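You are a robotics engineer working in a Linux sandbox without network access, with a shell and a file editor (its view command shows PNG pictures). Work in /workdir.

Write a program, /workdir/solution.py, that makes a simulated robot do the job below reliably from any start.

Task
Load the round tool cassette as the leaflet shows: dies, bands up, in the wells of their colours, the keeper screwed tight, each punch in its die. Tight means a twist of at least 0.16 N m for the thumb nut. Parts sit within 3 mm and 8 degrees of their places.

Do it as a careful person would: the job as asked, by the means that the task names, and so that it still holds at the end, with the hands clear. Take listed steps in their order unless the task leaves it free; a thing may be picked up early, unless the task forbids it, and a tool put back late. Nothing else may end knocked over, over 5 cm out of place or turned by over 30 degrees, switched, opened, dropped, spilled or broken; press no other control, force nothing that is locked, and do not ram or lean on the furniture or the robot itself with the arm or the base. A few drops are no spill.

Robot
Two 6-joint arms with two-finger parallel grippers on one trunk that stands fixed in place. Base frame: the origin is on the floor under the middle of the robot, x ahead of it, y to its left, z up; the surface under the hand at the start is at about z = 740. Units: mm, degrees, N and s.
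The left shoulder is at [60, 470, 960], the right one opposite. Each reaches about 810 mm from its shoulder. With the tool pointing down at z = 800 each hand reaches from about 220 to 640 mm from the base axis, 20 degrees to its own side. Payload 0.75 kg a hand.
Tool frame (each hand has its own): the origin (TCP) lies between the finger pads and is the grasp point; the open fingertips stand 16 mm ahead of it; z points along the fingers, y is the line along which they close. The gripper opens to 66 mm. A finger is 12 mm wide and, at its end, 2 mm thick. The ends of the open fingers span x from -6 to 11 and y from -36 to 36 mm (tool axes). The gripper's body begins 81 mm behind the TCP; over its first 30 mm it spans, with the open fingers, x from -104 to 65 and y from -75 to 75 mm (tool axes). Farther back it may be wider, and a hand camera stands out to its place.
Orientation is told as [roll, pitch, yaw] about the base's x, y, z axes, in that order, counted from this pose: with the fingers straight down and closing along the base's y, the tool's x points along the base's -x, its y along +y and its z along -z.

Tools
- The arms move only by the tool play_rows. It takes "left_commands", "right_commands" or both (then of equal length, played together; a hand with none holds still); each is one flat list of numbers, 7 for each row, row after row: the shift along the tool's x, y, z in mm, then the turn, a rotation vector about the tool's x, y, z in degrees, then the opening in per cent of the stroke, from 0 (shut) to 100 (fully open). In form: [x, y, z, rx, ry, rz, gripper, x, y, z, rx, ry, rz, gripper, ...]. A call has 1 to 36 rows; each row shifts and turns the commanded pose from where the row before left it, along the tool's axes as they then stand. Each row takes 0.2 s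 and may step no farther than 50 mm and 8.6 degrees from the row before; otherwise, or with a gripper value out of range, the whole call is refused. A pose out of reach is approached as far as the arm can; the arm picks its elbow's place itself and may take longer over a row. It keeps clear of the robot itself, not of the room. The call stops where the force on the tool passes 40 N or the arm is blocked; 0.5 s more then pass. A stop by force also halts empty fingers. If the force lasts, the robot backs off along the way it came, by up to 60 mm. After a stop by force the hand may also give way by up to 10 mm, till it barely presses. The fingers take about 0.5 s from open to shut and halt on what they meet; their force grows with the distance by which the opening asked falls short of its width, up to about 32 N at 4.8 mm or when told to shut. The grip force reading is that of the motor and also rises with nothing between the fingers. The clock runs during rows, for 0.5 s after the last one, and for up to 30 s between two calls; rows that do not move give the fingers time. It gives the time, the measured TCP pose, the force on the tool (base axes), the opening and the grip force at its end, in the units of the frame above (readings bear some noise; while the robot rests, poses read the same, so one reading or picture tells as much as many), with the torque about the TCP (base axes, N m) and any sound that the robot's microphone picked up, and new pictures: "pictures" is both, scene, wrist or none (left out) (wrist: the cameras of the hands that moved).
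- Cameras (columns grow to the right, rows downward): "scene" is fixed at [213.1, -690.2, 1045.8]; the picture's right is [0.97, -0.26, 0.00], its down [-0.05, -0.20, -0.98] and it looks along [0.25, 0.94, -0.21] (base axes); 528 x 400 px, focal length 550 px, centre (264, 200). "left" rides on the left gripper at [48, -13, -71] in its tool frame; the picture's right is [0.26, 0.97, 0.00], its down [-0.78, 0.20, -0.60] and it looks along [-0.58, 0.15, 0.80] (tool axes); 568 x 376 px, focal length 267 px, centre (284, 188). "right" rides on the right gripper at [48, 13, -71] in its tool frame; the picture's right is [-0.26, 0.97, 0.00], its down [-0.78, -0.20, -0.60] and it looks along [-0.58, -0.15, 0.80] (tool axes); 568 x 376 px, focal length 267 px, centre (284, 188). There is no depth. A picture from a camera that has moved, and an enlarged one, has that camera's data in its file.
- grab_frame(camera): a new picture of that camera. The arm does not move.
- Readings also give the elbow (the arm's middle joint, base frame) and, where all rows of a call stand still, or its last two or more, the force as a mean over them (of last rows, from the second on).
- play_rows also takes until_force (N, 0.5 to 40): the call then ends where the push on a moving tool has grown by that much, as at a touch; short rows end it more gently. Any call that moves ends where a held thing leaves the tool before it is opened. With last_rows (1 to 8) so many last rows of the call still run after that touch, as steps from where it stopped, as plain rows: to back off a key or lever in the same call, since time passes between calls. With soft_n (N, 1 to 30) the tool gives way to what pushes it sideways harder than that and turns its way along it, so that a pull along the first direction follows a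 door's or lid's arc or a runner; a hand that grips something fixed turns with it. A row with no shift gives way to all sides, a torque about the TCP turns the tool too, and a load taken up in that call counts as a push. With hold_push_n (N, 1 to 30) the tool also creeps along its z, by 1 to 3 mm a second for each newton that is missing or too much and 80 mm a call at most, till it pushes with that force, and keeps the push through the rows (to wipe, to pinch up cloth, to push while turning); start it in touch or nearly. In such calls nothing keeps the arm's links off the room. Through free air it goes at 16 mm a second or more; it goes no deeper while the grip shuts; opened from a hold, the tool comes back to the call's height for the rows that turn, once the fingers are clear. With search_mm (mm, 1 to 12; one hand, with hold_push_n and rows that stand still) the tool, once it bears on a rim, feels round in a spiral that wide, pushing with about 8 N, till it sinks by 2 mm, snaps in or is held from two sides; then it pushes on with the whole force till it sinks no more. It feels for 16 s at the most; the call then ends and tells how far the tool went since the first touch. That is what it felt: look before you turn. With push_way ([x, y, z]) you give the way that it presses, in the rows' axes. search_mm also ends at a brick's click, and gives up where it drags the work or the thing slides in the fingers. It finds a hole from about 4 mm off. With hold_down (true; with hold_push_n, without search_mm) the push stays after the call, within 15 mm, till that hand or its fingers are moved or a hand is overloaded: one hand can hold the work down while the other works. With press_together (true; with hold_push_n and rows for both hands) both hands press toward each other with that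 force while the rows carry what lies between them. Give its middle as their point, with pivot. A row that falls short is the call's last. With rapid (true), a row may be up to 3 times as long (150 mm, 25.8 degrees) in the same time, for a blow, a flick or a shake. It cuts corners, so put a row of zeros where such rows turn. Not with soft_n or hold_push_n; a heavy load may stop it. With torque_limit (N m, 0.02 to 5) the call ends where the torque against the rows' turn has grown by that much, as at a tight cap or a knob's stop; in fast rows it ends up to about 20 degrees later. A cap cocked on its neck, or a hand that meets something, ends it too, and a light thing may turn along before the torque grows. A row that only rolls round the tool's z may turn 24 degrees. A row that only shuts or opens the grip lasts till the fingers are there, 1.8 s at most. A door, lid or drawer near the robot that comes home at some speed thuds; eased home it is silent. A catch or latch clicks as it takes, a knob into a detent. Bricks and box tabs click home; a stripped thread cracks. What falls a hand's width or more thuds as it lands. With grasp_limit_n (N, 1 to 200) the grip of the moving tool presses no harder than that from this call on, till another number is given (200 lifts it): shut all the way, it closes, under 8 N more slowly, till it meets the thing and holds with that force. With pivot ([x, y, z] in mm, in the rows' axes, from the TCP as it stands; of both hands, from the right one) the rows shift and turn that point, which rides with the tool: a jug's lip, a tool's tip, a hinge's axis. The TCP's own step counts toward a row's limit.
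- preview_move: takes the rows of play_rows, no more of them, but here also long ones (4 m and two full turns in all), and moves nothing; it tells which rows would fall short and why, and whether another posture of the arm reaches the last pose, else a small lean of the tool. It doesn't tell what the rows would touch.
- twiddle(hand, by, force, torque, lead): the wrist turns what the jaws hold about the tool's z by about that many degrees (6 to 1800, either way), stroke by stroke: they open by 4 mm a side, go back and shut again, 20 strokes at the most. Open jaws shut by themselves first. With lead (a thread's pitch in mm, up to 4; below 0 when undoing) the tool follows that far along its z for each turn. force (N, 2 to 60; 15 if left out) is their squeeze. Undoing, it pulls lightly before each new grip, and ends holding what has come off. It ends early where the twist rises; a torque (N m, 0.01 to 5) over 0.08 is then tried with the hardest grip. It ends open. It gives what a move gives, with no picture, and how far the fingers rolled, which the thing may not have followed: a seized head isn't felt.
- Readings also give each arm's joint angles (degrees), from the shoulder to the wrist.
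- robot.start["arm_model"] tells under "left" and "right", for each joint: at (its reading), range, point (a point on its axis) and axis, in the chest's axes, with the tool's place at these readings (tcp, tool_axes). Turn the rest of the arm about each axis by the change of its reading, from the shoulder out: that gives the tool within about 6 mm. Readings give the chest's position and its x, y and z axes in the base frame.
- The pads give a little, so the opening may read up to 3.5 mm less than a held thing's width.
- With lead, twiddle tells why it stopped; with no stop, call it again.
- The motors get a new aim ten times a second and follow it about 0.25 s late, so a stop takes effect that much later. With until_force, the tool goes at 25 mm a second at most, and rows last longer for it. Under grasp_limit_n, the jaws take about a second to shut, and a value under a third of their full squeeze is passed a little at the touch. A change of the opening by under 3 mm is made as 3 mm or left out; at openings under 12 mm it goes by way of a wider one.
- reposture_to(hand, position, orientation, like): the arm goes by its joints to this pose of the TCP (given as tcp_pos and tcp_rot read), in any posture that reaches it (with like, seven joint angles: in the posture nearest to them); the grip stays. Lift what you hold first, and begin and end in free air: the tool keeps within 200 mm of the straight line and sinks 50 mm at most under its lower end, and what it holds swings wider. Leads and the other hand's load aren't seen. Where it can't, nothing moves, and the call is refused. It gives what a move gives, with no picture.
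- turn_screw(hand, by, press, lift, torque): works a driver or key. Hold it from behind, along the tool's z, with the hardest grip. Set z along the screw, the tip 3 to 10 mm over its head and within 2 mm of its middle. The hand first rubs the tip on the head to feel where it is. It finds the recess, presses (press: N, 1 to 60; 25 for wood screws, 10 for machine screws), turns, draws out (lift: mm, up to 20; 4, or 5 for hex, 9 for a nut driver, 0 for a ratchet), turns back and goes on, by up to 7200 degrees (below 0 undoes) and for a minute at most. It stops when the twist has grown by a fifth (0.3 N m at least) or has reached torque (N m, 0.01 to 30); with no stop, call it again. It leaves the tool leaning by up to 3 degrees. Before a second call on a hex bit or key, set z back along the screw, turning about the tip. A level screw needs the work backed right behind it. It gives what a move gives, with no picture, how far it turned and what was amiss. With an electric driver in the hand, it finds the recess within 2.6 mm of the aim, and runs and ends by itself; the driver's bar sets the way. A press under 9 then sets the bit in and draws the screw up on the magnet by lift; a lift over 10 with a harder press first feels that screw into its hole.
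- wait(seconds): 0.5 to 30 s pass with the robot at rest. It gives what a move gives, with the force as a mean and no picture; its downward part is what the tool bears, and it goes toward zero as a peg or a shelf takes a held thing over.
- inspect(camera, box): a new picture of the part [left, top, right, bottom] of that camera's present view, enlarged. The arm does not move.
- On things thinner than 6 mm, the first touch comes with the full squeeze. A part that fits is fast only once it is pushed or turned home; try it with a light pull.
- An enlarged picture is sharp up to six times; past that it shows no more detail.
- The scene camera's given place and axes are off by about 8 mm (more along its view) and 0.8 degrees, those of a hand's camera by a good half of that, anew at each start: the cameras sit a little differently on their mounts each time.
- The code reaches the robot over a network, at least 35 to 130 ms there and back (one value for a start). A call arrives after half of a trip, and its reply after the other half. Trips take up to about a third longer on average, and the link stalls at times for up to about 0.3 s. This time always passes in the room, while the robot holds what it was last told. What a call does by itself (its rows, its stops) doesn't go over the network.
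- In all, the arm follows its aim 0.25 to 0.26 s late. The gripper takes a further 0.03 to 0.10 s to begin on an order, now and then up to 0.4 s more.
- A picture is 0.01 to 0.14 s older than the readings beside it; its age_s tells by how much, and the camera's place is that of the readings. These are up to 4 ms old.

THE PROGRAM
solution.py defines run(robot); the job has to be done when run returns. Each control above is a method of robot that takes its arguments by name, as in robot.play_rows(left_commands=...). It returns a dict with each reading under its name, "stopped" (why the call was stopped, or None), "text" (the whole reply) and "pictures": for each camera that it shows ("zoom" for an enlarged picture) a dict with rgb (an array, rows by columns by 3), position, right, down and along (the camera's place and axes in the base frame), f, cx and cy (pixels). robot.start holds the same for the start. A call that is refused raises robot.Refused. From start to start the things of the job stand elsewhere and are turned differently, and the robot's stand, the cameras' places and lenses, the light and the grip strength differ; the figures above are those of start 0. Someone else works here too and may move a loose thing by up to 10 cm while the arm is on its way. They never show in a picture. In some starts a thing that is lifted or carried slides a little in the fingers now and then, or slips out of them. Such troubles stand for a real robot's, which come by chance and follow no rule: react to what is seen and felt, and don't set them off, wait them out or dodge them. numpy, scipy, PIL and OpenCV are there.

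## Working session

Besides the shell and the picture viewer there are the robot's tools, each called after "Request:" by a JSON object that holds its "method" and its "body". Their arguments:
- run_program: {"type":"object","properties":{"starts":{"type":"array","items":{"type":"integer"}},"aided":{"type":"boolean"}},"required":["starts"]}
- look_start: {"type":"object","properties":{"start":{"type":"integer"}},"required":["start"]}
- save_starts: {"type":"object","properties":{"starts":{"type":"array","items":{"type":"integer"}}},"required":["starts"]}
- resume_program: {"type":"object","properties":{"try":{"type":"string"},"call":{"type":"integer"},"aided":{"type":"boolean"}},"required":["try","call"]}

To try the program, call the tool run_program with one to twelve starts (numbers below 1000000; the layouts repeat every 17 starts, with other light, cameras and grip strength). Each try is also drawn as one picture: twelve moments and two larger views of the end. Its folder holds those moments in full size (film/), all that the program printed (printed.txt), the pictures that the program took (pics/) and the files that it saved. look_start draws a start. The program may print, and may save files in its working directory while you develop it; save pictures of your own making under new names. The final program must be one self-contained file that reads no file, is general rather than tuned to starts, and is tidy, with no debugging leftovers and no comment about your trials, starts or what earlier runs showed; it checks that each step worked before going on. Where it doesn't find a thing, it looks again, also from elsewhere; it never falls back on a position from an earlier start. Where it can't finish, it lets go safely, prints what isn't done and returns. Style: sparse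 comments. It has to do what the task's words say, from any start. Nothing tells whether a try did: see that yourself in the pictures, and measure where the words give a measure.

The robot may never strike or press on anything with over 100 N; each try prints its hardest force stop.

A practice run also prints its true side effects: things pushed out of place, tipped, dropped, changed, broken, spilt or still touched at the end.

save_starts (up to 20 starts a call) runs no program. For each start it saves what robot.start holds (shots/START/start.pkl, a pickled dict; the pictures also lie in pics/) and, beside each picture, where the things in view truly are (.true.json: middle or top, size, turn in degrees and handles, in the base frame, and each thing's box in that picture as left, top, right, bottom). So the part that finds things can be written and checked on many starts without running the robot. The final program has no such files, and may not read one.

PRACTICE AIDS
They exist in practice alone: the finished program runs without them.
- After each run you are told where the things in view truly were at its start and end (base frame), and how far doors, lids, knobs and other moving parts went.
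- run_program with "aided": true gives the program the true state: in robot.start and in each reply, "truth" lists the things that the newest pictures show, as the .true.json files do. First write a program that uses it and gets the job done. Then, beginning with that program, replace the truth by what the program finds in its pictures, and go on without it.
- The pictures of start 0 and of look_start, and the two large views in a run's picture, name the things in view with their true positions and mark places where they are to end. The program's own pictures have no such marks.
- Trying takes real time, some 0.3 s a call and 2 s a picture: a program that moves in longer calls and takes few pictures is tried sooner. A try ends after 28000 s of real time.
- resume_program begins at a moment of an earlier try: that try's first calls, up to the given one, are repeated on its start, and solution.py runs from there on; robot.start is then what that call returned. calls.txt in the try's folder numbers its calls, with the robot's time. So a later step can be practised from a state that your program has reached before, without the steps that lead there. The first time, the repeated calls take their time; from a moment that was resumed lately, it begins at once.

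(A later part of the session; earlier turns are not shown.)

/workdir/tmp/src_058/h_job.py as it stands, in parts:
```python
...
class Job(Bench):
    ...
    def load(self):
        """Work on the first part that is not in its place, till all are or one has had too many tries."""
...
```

View /workdir/runs/058_start2020/film.png

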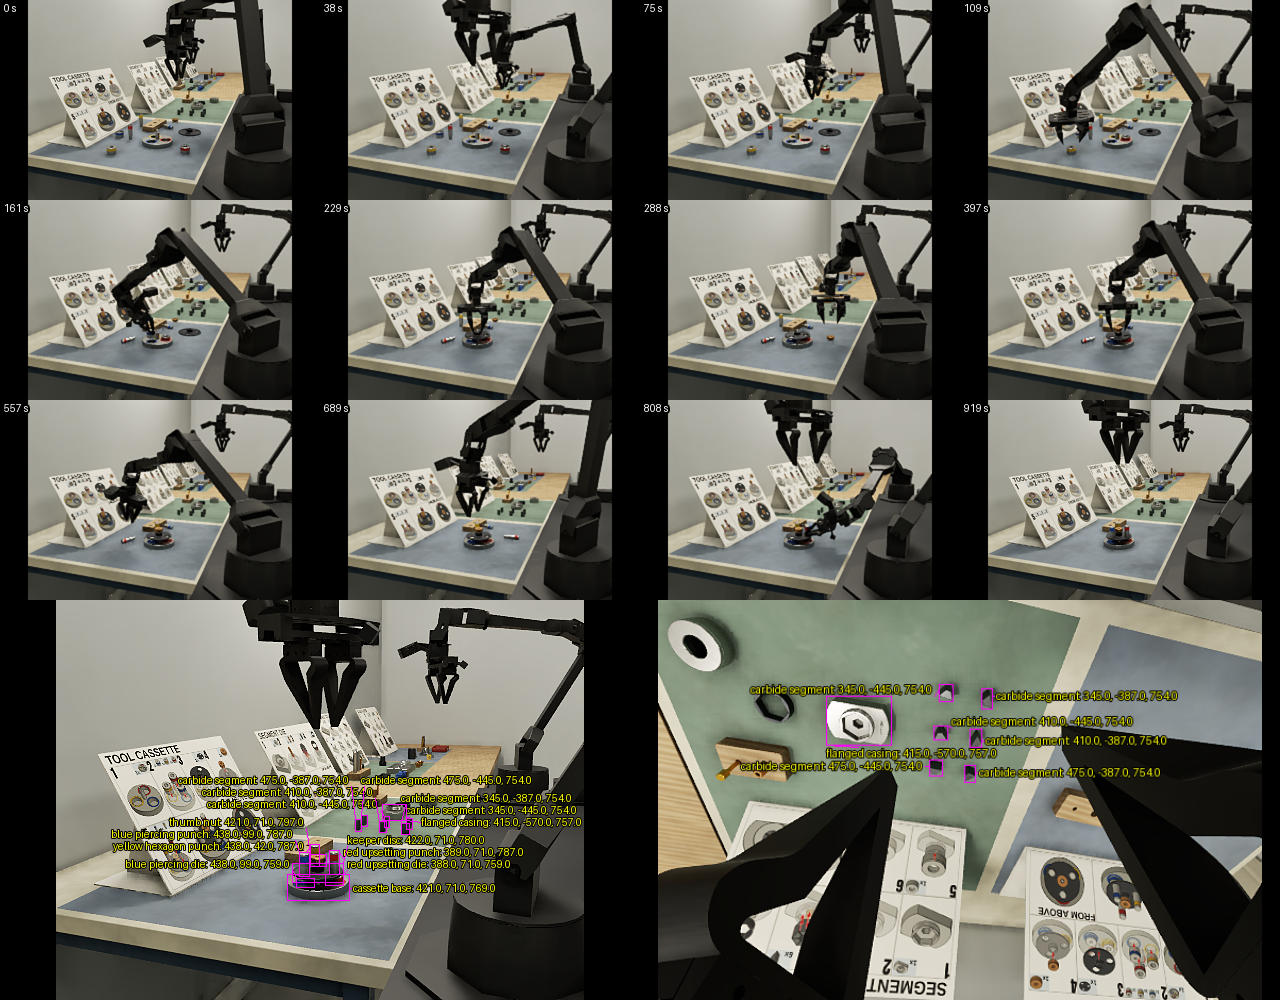

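```bash
cd /workdir && sed -n 420,900p solution.py
```

```text
    def pixel(self, Y):
        return self.f * Y[..., :2] / np.maximum(Y[..., 2:], 1e-3) + self.c

    def project(self, X):
        return self.pixel(apply(inv(self.T), X))

    def ray(self, uv):
        uv = np.asarray(uv, float)
        return np.concatenate([(uv - self.c) / self.f, np.ones(uv.shape[:-1] + (1,))], -1) @ self.T[:3, :3].T

    def on_level(self, uv, z):
        d = self.ray(uv)
        return self.T[:3, 3] + d * ((z - self.T[2, 3]) / np.minimum(d[..., 2:], -1e-3))

    def inside(self, uv, margin=2):
        return np.all((uv > margin) & (uv < self.size - margin), axis=-1)

    def colours(self, uv):
        grid = (uv.reshape(-1, uv.shape[-2], 2) - 0.5).astype(np.float32)
        found = cv2.remap(self.smooth, grid, None, cv2.INTER_LINEAR, borderMode=cv2.BORDER_REPLICATE)
        return found.reshape(uv.shape[:-1] + (3,))

    def edge_map(self, scale, angle, tint):
        """Where the picture, shrunk by `scale`, has edges that face one of 16 ways; with a margin all round."""
        if scale not in self.maps:
            small = cv2.resize(self.rgb, None, fx=scale, fy=scale, interpolation=cv2.INTER_AREA)
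            small = cv2.GaussianBlur(small, (0, 0), 0.9)
            level = small.mean(2, keepdims=True) + 40
            self.maps[scale] = [cv2.Sobel(small, cv2.CV_32F, i, 1 - i, scale=0.125) / level for i in (1, 0)]
        key = (scale, angle if any(tint) else angle % 8, tint)
        if key not in self.maps:
            (gx, gy), c, s = self.maps[scale], math.cos(angle * np.pi / 8), math.sin(angle * np.pi / 8)
            across, lengthwise = c * gx + s * gy, c * gy - s * gx
            if any(tint):
                g = across @ np.float32(tint) - 0.8 * np.abs(lengthwise @ np.float32(tint))
            else:
                g = (np.abs(across) - 0.8 * np.abs(lengthwise)) @ np.full(3, 1 / 3, np.float32)
            g = np.maximum(g, 0) ** 2
            self.maps[key] = np.pad(cv2.dilate(g / (g + 0.03 ** 2), np.ones((2, 2))), MARGIN)
        return self.maps[key]

    def patches(self, colour, small, large):
        """Pixels in the middle of patches of this colour whose size (square mm, on the table) is in this range."""
        mask = cv2.morphologyEx(np.uint8(has_colour(self.smooth, colour)), cv2.MORPH_CLOSE, np.ones((3, 3)))
        _, _, stats, middles = cv2.connectedComponentsWithStats(mask)
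        depth = apply(inv(self.T), self.on_level(middles[1:], TABLE + 20))[:, 2]
        size = stats[1:, cv2.CC_STAT_AREA] * (depth / self.f) ** 2
        return middles[1:][(small < size) & (size < large)] + 0.5

    def on_mat(self, at, radius):
        """Whether a bluish or green mat shows round this place, as it does not on the leaflet."""
        ring = np.array([(radius + more) * heading(a) for more in (8, 18, 28) for a in range(0, 360, 15)])
        uv = self.project(ring + (*at[:2], TABLE))
        colours = self.colours(uv)
        colours = colours[self.inside(uv) & (colours.mean(1) > 45)]
        r, g, b = (colours / (colours.mean(1, keepdims=True) + 10)).T
        return np.sum(((0.05 < b - r) & (b - r < 0.3)) | (g - np.maximum(r, b) > 0.04)) > 0.25 * len(r)

    def open_to(self, Y):
        """Which points (camera frame) lie in the picture with nothing known before them."""
        seen = (Y[:, 2] > 5) & self.inside(self.pixel(Y))
        for T, solid in self.blockers:
            back = inv(T)
            seen &= ~solid.hides(back[:3, 3], apply(back, Y))
        return seen


def white_balance(view):
    """Gains that give the mat in the middle of the table its plain bluish grey."""
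    x, y = np.meshgrid(np.arange(300, 560, 6.0), np.arange(-60, 240, 6.0))
    uv = view.project(np.c_[x.ravel(), y.ravel(), np.full(x.size, TABLE)])
    u, v = uv[view.inside(uv)].astype(int).T
    pixels = view.smooth[v, u]
    pixels = pixels[pixels.mean(1) > 50]
    if len(pixels) < 30:
        return np.ones(3)
    return np.array([0.93, 0.99, 1.08]) / np.median(pixels / pixels.mean(1, keepdims=True), axis=0)


class Hull:
    """A convex solid."""

    def __init__(self, corners):
        self.planes = np.unique(ConvexHull(corners).equations.round(3), axis=0)

    def hides(self, eye, X):
        start = self.planes[:, :3] @ eye + self.planes[:, 3]
        rate = (X - eye) @ self.planes[:, :3].T
        t = -start / np.where(np.abs(rate) < 1e-9, 1e-9, rate)
        enter = np.where(rate < 0, t, 0).max(1)
        leave = np.where(rate >= 0, t, 1).min(1)
        return np.maximum(enter, 0) < np.minimum(leave, 1)


class Shape:
    """A part: upright cylinders that hide things, and the edges that show in pictures.

    An edge is (points, tangents, tint); its tint, if any, lies to the left of its tangent."""

    def __init__(self):
        self.solids, self.edges, self.flanks = [], [], []

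    def solid(self, r, low, high, at=(0, 0), bores=()):
        self.solids.append((at[0], at[1], r, low, high, bores))

    def circle(self, r, z, tint=None, way=1, at=(0, 0), weight=1.0):
        a = np.linspace(0, 2 * np.pi, int(np.clip(3.5 * r, 24, 90)), endpoint=False)
        X = np.c_[at[0] + r * np.cos(a), at[1] + r * np.sin(a), 0 * a + z]
        self.edges.append((X, way * np.c_[-np.sin(a), np.cos(a), 0 * a], tint, weight))

    def line(self, a, b, tint=None, weight=1.0):
        a, b = np.asarray(a, float), np.asarray(b, float)
        s = np.linspace(0.12, 0.88, int(np.clip(norm(b - a) / 1.5, 4, 20)))[:, None]
        self.edges.append((a + s * (b - a), np.tile(unit(b - a), (len(s), 1)), tint, weight))

    def hexagon(self, flats, z, turn=0.0, weight=1.0):
        corner = lambda k: heading(turn + 60 * k) * flats / math.sqrt(3) + z * EZ
        for k in range(6):
            self.line(corner(k), corner(k + 1), weight=weight)

    def flank(self, r, low, high, tint=None, weight=1.0):
        self.flanks.append((np.zeros(3), r, low, high, tint, weight))

    def add(self, other, T):
        """Take in another shape that stands upright at T."""
        x, y, z = T[:3, 3]
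        self.edges += [(apply(T, X), along @ T[:3, :3].T, *rest) for X, along, *rest in other.edges]
        self.flanks += [(apply(T, at), *rest) for at, *rest in other.flanks]
        self.solids += [(x + a, y + b, r, low + z, high + z, bores) for a, b, r, low, high, bores in other.solids]

    def hides(self, eye, X, grow=0.0):
        d = X - eye
        a = np.maximum((d[:, :2] ** 2).sum(1), 1e-9)
        dz = np.where(np.abs(d[:, 2]) < 1e-9, 1e-9, d[:, 2])
        hidden = np.zeros(len(X), bool)
        for x, y, r, low, high, bores in self.solids:
            o = eye[:2] - (x, y)
            b = d[:, :2] @ o
            root = np.sqrt(np.maximum(b * b - a * (o @ o - (r + grow) ** 2), 0))
            t1, t2 = (low - grow - eye[2]) / dz, (high + grow - eye[2]) / dz
            enter = np.maximum(np.maximum((-b - root) / a, np.minimum(t1, t2)), 0)
            leave = np.minimum(np.minimum((-b + root) / a, np.maximum(t1, t2)), 1)
            through = enter < leave
            for at, width in bores:
                through &= np.maximum(*(np.linalg.norm(o + t[:, None] * d[:, :2] - at, axis=1) for t in (enter, leave))) > width
            hidden |= through
        return hidden

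    def outline(self, eye):
        """The edges seen from `eye`: points, tangents, tints, weights, edge numbers."""
        edges = list(self.edges)
        for foot, r, low, high, tint, weight in self.flanks:
            far = norm((eye - foot)[:2])
            if far > r + 1:
                z = np.linspace(low + 0.5, high - 0.5, int(np.clip((high - low) / 1.5, 3, 20)))
                for side in (1, -1):
                    at = foot + r * heading(bearing(eye - foot) + side * math.degrees(math.acos(r / far)))
                    edges.append((at + z[:, None] * EZ, np.tile(side * EZ, (len(z), 1)), tint, weight))
        each = [len(e[0]) for e in edges]
        X, along = np.vstack([e[0] for e in edges]), np.vstack([e[1] for e in edges])
        tint = np.repeat([TINTS.get(e[2], (0, 0, 0)) for e in edges], each, axis=0)
        weight, number = np.repeat([e[3] for e in edges], each), np.repeat(np.arange(len(edges)), each)
        seen = ~self.hides(eye, X, -0.12)
        return X[seen], along[seen], tint[seen], weight[seen], number[seen]


class Edges:
    """The edges found in a view near those of a shape at pose C (camera frame)."""

    def __init__(self, view, shape, C, reach):
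        X, along, tint, weight, number = shape.outline(inv(C)[:3, 3])
        Y = apply(C, X)
        seen = view.open_to(Y)
        self.share = min(1.0, seen.sum() / min(0.35 * len(seen) + 1, 70))
        self.view, self.X, self.weight, self.number = view, X[seen], weight[seen], number[seen]
        if not seen.any():
            return
        Y, tint = Y[seen], tint[seen]
        self.tinted = np.abs(tint).sum(1) > 0
        self.uv = view.pixel(Y)
        tangent = unit(view.pixel(Y + 0.05 * along[seen] @ C[:3, :3].T) - self.uv)
        self.normal = np.c_[tangent[:, 1], -tangent[:, 0]]
        n = int(math.ceil(reach)) + 2
        steps = np.arange(-n, n + 1.0)
        line = self.uv[:, None] + steps[None, :, None] * self.normal[:, None]
        strip = sum(view.colours(line + k * tangent[:, None]) for k in (-1.5, 0, 1.5)) / 3
        slope = (strip[:, 2:] - strip[:, :-2]) / 2
        level = strip[:, 1:-1].mean(2) + 40
        plain = np.linalg.norm(slope, axis=2) / math.sqrt(3)
        power = np.where(self.tinted[:, None], (slope * tint[:, None]).sum(2), plain)
        left, mid, right = power[:, :-2], power[:, 1:-1], power[:, 2:]
        peak = (mid >= left) & (mid > right) & (mid > 0) & view.inside(line[:, 2:-2])
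        self.offset = steps[2:-2] + np.where(peak, 0.5 * (left - right) / np.minimum(left - 2 * mid + right, -1e-6), 0)
        strength = (mid / level[:, 1:-1]) ** 2
        self.strength = np.where(peak, strength / (strength + 0.035 ** 2), 0)

    def match(self, C, spread):
        """For each point: how far its edge lies off, how sure that is, and its place."""
        Y = apply(C, self.X)
        moved = ((self.view.pixel(Y) - self.uv) * self.normal).sum(1)
        off = self.offset - moved[:, None]
        w = self.strength ** 2 * np.exp(-0.5 * (off / spread) ** 2)
        total = w.sum(1)
        return (w * off).sum(1) / (total + 1e-9), total / (total + 0.15), Y

    def found(self, C, spread):
        if not len(self.X):
            return 0.0
        return float(np.average(self.match(C, spread)[1], weights=self.weight))

    def jacobian(self, C, Y):
        n, f = self.normal, self.view.f
        g = f / Y[:, 2:] * np.c_[n, -(n * Y[:, :2]).sum(1) / Y[:, 2]] @ C[:3, :3]
        return np.c_[g, np.radians(np.cross(self.X, g))]


def slide(view, shape, C, reach):
    """Search the picture within `reach` mm for the shape: its best pose there, and how well it matches."""
    X, along, tint, weight, _ = shape.outline(inv(C)[:3, 3])
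    Y = apply(C, X)
    depth = max(Y[:, 2].mean(), 20.0)
    scale = min(1.0, 2 ** (round(2 * math.log2(1.1 * depth / view.f)) / 2))
    uv = view.pixel(Y)
    tangent = view.pixel(Y + 0.05 * along @ C[:3, :3].T) - uv
    angle = np.round(np.arctan2(-tangent[:, 0], tangent[:, 1]) * 8 / np.pi).astype(int) % 16
    n = min(math.ceil(reach * view.f * scale / depth), MARGIN // 2)
    corner = np.floor(uv * scale).astype(int) + MARGIN - n
    usable = (Y[:, 2] > 5) & view.inside(uv, (2 - n) / scale)
    score = np.zeros((2 * n + 1, 2 * n + 1), np.float32)
    for (u, v), a, t, w in zip(*(column[usable].tolist() for column in (corner, angle, tint, weight))):
        score += w * view.edge_map(scale, a, tuple(t))[v:v + 2 * n + 1, u:u + 2 * n + 1]
    score = cv2.GaussianBlur(score / weight.sum(), (0, 0), 0.7)
    v, u = np.unravel_index(score.argmax(), score.shape) if score.any() else (n, n)
    middle = Y.mean(0)
    moved = np.r_[(view.pixel(middle) + (np.array([u, v]) - n) / scale - view.c) / view.f, 1]
    return shifted(C, unit(moved) * norm(middle) - middle), float(score.max())


def refine(view, shape, C, prior, cov, blur=1.5):
    """Fit the shape's edges, starting at C, which may be `blur` mm off.

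    Gives the pose, the information that the edges hold about it, and the share of them found."""
    stiff = np.linalg.inv(cov + 1e-6 * np.eye(6))
    mm = view.f / max(C[2, 3], 20.0)
    fine = max(0.7, 0.13 * mm)
    for spread in np.geomspace(max(blur * mm, 1.5), fine, 5):
        edges = Edges(view, shape, C, 2.5 * spread)
        if len(edges.X) < 12:
            return C, np.zeros((6, 6)), 0.0
        for _ in range(3):
            off, sure, Y = edges.match(C, spread)
            J = edges.jacobian(C, Y)
            w = sure * edges.weight * min(1.0, 120 / len(off)) / spread ** 2
            info = (J.T * w) @ J
            C = C @ twist(np.linalg.solve(info + stiff, J.T @ (w * off) - stiff @ untwist(inv(prior) @ C)))
    return C, info, edges.found(C, fine) * edges.share


def noise_of(info, C):
    """The covariance of a fit; its distance is no better than the sizes it is judged by."""
    far = np.r_[0.004 * inv(C)[:3, 3], 0, 0, 0]
    floor = np.diag(np.square([0.15, 0.15, 0.2, 0.15, 0.15, 0.25]))
    return np.linalg.inv(info + np.diag([1e-4] * 3 + [1e-5] * 3)) + floor + np.outer(far, far)


def surprise(prior, cov, C, info):
    miss = untwist(inv(C) @ prior)
    return math.sqrt(miss @ np.linalg.solve(cov + noise_of(info, C), miss))


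def locate(view, shape, prior, cov, reach, freedom):
    """The best of several fits: from the prior, from the best match within reach, and at other distances."""
    first = slide(view, shape, prior, reach)[0]
    ray = unit(first[:3, 3]) * min(math.sqrt(np.trace(freedom[:3, :3])), 5.0)
    starts = [(prior, 0.8), (first, 1.5), (first, 0.6)] + [(shifted(first, k * ray), 0.8) for k in (-1, 1) if norm(ray) > 2]
    fits = [refine(view, shape, C, C, freedom, blur) for C, blur in starts]
    return max(fits, key=lambda fit: fit[2] - 0.003 * min(surprise(prior, cov, *fit[:2]), 7) ** 2)


def spin(view, shape, C, span):
    """Turn the shape about its axis, within this span, to where its edges match best."""
    spread = max(1.0, 0.4 * view.f / C[2, 3])
    turned = [C @ pose(rot(EZ * a)) for a in np.linspace(-span / 2, span / 2, 1 + 2 * math.ceil(span / 7))]
    return max(turned, key=lambda T: Edges(view, shape, T, 2.5 * spread).found(T, spread))


# ---------------------------------------------------------------- the parts

WELLS = {'red': 90.0, 'yellow': 210.0, 'blue': 330.0}
WELL_RING, BASE_TOP, POST_TOP, STUD_TOP = 33.0, 18.0, 46.0, 58.0
TIP_LENGTH = 16.0
TIP_WIDTH = {'red': 14.0, 'yellow': 13.0, 'blue': 7.0}


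def base_shape():
    s = Shape()
    s.solid(59.9, 0, BASE_TOP - 0.8)
    s.solid(7.5, BASE_TOP, POST_TOP - 0.8)
    s.solid(3.7, POST_TOP, STUD_TOP - 0.8)
    for colour, angle in WELLS.items():
        at = WELL_RING * heading(angle)
        s.circle(22.4, BASE_TOP, colour, 1, at)
        s.circle(18.43, BASE_TOP, colour, -1, at)
    s.circle(59.2, BASE_TOP, weight=0.5)
    s.circle(3.0, STUD_TOP, weight=0.5)
    return s


def die_shape(colour):
    s = Shape()
    s.solid(17.0, 1.0, 25.0)
    s.circle(17.05, 15.0, colour, 1)
    s.circle(17.05, 23.1, colour, -1)
    s.circle(16.0, 26.0)
    s.circle(17.0, 25.0, weight=0.5)
    s.circle(17.0, 1.0, weight=0.5)
    s.circle(16.0, 0.0)
    if colour == 'yellow':
        s.hexagon(15.4, 26.0)
    else:
        s.circle(TIP_WIDTH[colour] / 2 + 1.22, 26.0)
    s.flank(17.05, 15.0, 23.0, colour)
    s.flank(17.0, 1.0, 15.0, weight=0.5)
    return s


def punch_shape(colour):
    s = Shape()
    r = TIP_WIDTH[colour] / 2
    s.solid(9.0, TIP_LENGTH + 0.4, 61.0)
    s.solid(r, 0.3, TIP_LENGTH + 0.4)
    s.circle(9.05, 46.0, colour, 1)
    s.circle(9.05, 58.1, colour, -1)
    s.circle(8.0, 62.0)
    s.circle(9.0, 61.0, weight=0.5)
    s.circle(9.0, TIP_LENGTH + 0.4)
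    s.flank(9.05, 46.0, 58.0, colour)
    s.flank(9.0, TIP_LENGTH, 46.0)
    if colour != 'yellow':
        s.circle(r, 0.3)
        s.flank(r, 0.5, TIP_LENGTH)
    return s


def hexagon_tip_shape():
    s = Shape()
    s.solids = punch_shape('yellow').solids
    s.hexagon(TIP_WIDTH['yellow'], 0.0)
    for angle in range(0, 360, 60):
        corner = heading(angle) * TIP_WIDTH['yellow'] / math.sqrt(3)
        s.line(corner, corner + TIP_LENGTH * EZ)
    return s


def keeper_shape(holes=True):
    s = Shape()
    s.solid(49.0, 0.5, 4.3, bores=[(WELL_RING * heading(angle)[:2], 10.0) for angle in WELLS.values()])
    s.solid(13.0, 4.3, 16.3)
    s.circle(48.4, 5.0, weight=0.5)
    s.circle(49.0, 4.3)
    s.circle(49.0, 0.5, weight=0.5)
    s.circle(12.3, 17.0)
    s.circle(13.0, 5.0, weight=0.5)
    s.flank(13.0, 5.0, 16.0)
    if holes:
        s.hexagon(15.8, 17.0)
        for angle in WELLS.values():
            s.circle(11.1, 5.0, at=WELL_RING * heading(angle))
    return s


def nut_shape():
    s = Shape()
    s.solid(15.0, 5.8, 15.3)
    s.solid(8.9, 0.7, 5.8)
    s.circle(15.25, 6.0, 'brass', weight=0.5)
    s.circle(14.37, 16.0)
    s.circle(5.28, 16.0)
    s.circle(14.37, 5.0)
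    s.circle(8.5, 0.0)
    s.circle(5.0, 0.0)
    s.flank(15.25, 6.0, 15.0, 'brass')
    return s


def stand_shape():
    s = Shape()
    for x in range(-48, 49, 24):
        s.solid(25.0, 0.0, 23.0, (x, 0))
    top = [(73, -28, 24), (73, 28, 24), (-73, 28, 24), (-73, -28, 24)]
    for a, b in zip(top, top[1:] + top[:1]):
        s.line(a, b, 'brass')
    for x, r in ((-45, 7.7), (0, 8.2), (45, 4.2)):
        s.circle(r, 24.0, 'dark', at=(x, 0), weight=0.5)
    return s


def finger_corners(gap, grow=0.0):
    """Corners of both fingers in the tool frame, level by level from the tip."""
    levels = [(15.2, -1.3, 8.5, 0.0, 1.8), (-7.0, -8.5, 13.0, 1.8, 11.8), (-24.0, -15.0, 19.0, 3.5, 21.0),
              (-47.0, -27.0, 28.0, 5.5, 29.0), (-62.0, -22.0, 22.0, 6.0, 29.0)]
    return [np.array([[(x, side * (gap / 2 + y), z + grow) for x in (back - grow, front + grow)
                       for y in (inner - grow, outer + grow)] for z, back, front, inner, outer in levels])
            for side in (1, -1)]


def finger_hulls(gap):
    return [Hull(corners.reshape(-1, 3)) for corners in finger_corners(gap, 0.8)]


def fingers_shape(gap):
    s = Shape()
    rim = np.array([(12.8, 11.58, -7.0), (8.45, 1.62, 15.04), (8.45, 0.03, 15.04),
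                    (-1.25, -0.13, 14.68), (-14.05, 3.44, -21.0)]) + gap / 2 * EY
    for points in (rim, (rim * (1, -1, 1))[::-1]):
            s.line(a, b, 'dark')
    return s


# ---------------------------------------------------------------- the table

TABLE, TABLE_EDGE, LEAFLET, TRUNK_FRONT, TRUNK_TOP = 740.0, 255.0, 570.0, 178.0, 890.0
PAD = np.array([3.0, 0.0, 10.0])


def pitch_of(T):
    return round(math.degrees(math.acos(np.clip(T[2, 2], -1, 1))) / 90) * 90


class Part:
    """A thing that is lost, loose on the table, held, seated in the base, or askew: at rest in any other way.

    Its frame stands on its foot, with z along its axis."""

    # radius, height, height and width of the grip, height of its foot in the cassette, of its mouth
    SIZES = {'base': (60.0, 58.0, 52.0, 8.0, 0.0, 0.0), 'die': (17.0, 26.0, 17.5, 34.0, 6.0, 18.0),
             'keeper': (49.0, 17.0, 13.0, 26.0, 32.0, 46.0), 'nut': (15.0, 16.0, 9.0, 30.0, 49.0, 58.0),
             'punch': (9.0, 62.0, 48.0, 18.0, 16.0, 32.0), 'stand': (78.0, 24.0, 0.0, 0.0, 0.0, 0.0)}

    def __init__(self, belief, kind, shape, colour=None):
        self.belief, self.kind, self.shape, self.colour = belief, kind, shape, colour
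        self.name = f'{colour} {kind}' if colour else kind
        self.radius, self.height, self.hold, self.width, self.seat_z, self.mouth_z = self.SIZES[kind]
        self.period = {'base': 360.0, 'keeper': 120.0, 'stand': 360.0}.get(kind, 60.0 if colour == 'yellow' else 0.0)
        self.size = math.hypot(self.radius, self.height / 2)
        self.pad = PAD - (2.5 * EX if kind == 'nut' else 0)
        self.relay_cost = 6.0 if kind == 'punch' else 2.5
        # how far it may be left to sink into its seat by itself
        self.drop = 4.5 if kind == 'die' else 0.0
        # how far its height may seem off in a picture; a punch is seen nearly end-on, and touch tells more
        self.leeway = {'nut': 1.8, 'punch': 8.0}.get(kind, 2.5)
        self.state, self.last, self.doubted = 'lost', None, False
        self.pitch, self.turn, self.askew = 0, 0.0, None

    def grip_height(self, T):
        return self.hold if pitch_of(T) == 0 else self.height / 2

    def rest(self, pitch):
        """How the part lies on the table: upright (0), on its side (90) or on its head (180)."""
        lift = {0: 0.0, 90: self.radius, 180: self.height}[abs(pitch)]
        return pose(rot(EY * pitch), lift * EZ)

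    def model(self, place):
        return pose(rot(EZ * place[3]), place[:3]) @ self.rest(self.pitch)

    @property
    def T(self):
        return self.askew if self.state == 'askew' else self.model(self.belief[self.name])

    @property
    def middle(self):
        return apply(self.T, self.height / 2 * EZ)

    def put(self, at, yaw, pitch, sigma, turn_sigma=60.0):
        self.pitch, self.state = pitch, 'loose'
        self.belief.reset(self.name, [at[0], at[1], TABLE, yaw], [sigma, sigma, 1.0, turn_sigma])

    def lose(self, near):
        self.state, self.last = 'lost', near
```

```bash
cd /workdir && python3 - <<'E'
from PIL import Image
import glob, json
fs=sorted(glob.glob('runs/058_start2020/film/*.png'))
ims=[Image.open(f).convert('RGB') for f in fs]
print(ims[0].size)
w,h=ims[0].size
pick=[0,2,3,4,5,8]
out=Image.new('RGB',(3*520,2*340))
for k,i in enumerate(pick):
    c=ims[i].crop((int(w*0.2),int(h*0.45),int(w*0.75),int(h*0.92))).resize((520,340),Image.LANCZOS)
    out.paste(c,((k%3)*520,(k//3)*340))
out.save('tmp/n2020.png')
for d in glob.glob('shots/14/pics/*scene*.true.json')+glob.glob('shots/14/*scene*.true.json'):
    t=json.load(open(d))
    t=t if isinstance(t,list) else t.get('things',t)
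    for x in t:
        if 'punch' in str(x.get('name','')) or 'die' in str(x.get('name','')): print({k:v for k,v in x.items() if k in('name','middle','turn','turned')})
E
sed -n 1,140p runs/058_start2020/calls.txt | cut -c1-110 | awk 'NR>60'; ls runs | grep -E "start(14|31|303|320|337|354|1000|2003)$" | tail
```

```text
(640, 400)
{'name': 'red upsetting die'}
{'name': 'red upsetting punch'}
{'name': 'yellow hexagon die'}
{'name': 'yellow hexagon punch'}
{'name': 'blue piercing die'}
{'name': 'blue piercing punch'}
{'name': 'punch stand'}
61 72.5 s play_rows
62 72.6 s grab_frame
63 74.6 s play_rows
64 74.6 s grab_frame
65 75.2 s inspect
66 80.2 s play_rows
67 80.3 s inspect
68 82.2 s play_rows
69 82.3 s inspect
70 84.1 s play_rows
71 85.1 s play_rows
72 86.3 s play_rows
73 88.0 s play_rows
74 88.1 s inspect
75 91.0 s play_rows
76 91.1 s inspect
77 91.7 s inspect
78 93.4 s play_rows
79 93.5 s inspect
80 94.0 s inspect
81 95.4 s play_rows
82 97.0 s play_rows
83 98.2 s play_rows
84 99.0 s play_rows
85 100.2 s play_rows
86 102.0 s play_rows
87 102.1 s inspect
88 106.7 s play_rows
89 106.9 s inspect
90 108.7 s play_rows
91 108.8 s inspect
92 110.8 s play_rows
93 112.1 s play_rows
94 113.7 s play_rows
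95 113.8 s inspect
96 116.8 s play_rows
97 116.9 s inspect
98 117.3 s inspect
99 119.3 s play_rows
100 119.4 s inspect
101 119.9 s inspect
102 121.3 s play_rows
103 122.4 s play_rows
104 123.8 s play_rows
105 124.8 s play_rows
106 126.0 s play_rows
107 127.0 s play_rows
108 128.5 s play_rows
109 130.2 s play_rows
110 131.4 s play_rows
111 132.2 s play_rows
112 133.4 s play_rows
113 135.4 s play_rows
114 135.5 s inspect
115 140.5 s play_rows
116 140.6 s inspect
117 142.6 s play_rows
118 142.7 s inspect
119 144.6 s play_rows
120 145.8 s play_rows
121 147.6 s play_rows
122 147.7 s inspect
123 152.7 s play_rows
124 152.8 s inspect
125 153.3 s inspect
126 155.8 s play_rows
127 155.9 s inspect
128 156.5 s inspect
129 158.1 s play_rows
130 159.1 s play_rows
131 160.4 s play_rows
132 161.5 s play_rows
133 162.9 s play_rows
134 164.7 s play_rows
135 165.9 s play_rows
136 166.8 s play_rows
137 168.0 s play_rows
138 170.2 s play_rows
139 170.3 s inspect
140 176.8 s play_rows
020_start14
025_start31
027_start31
034_start1000
037_start14
037_start31
038_start1000
039_start1000
040_start337
049_start2003
```

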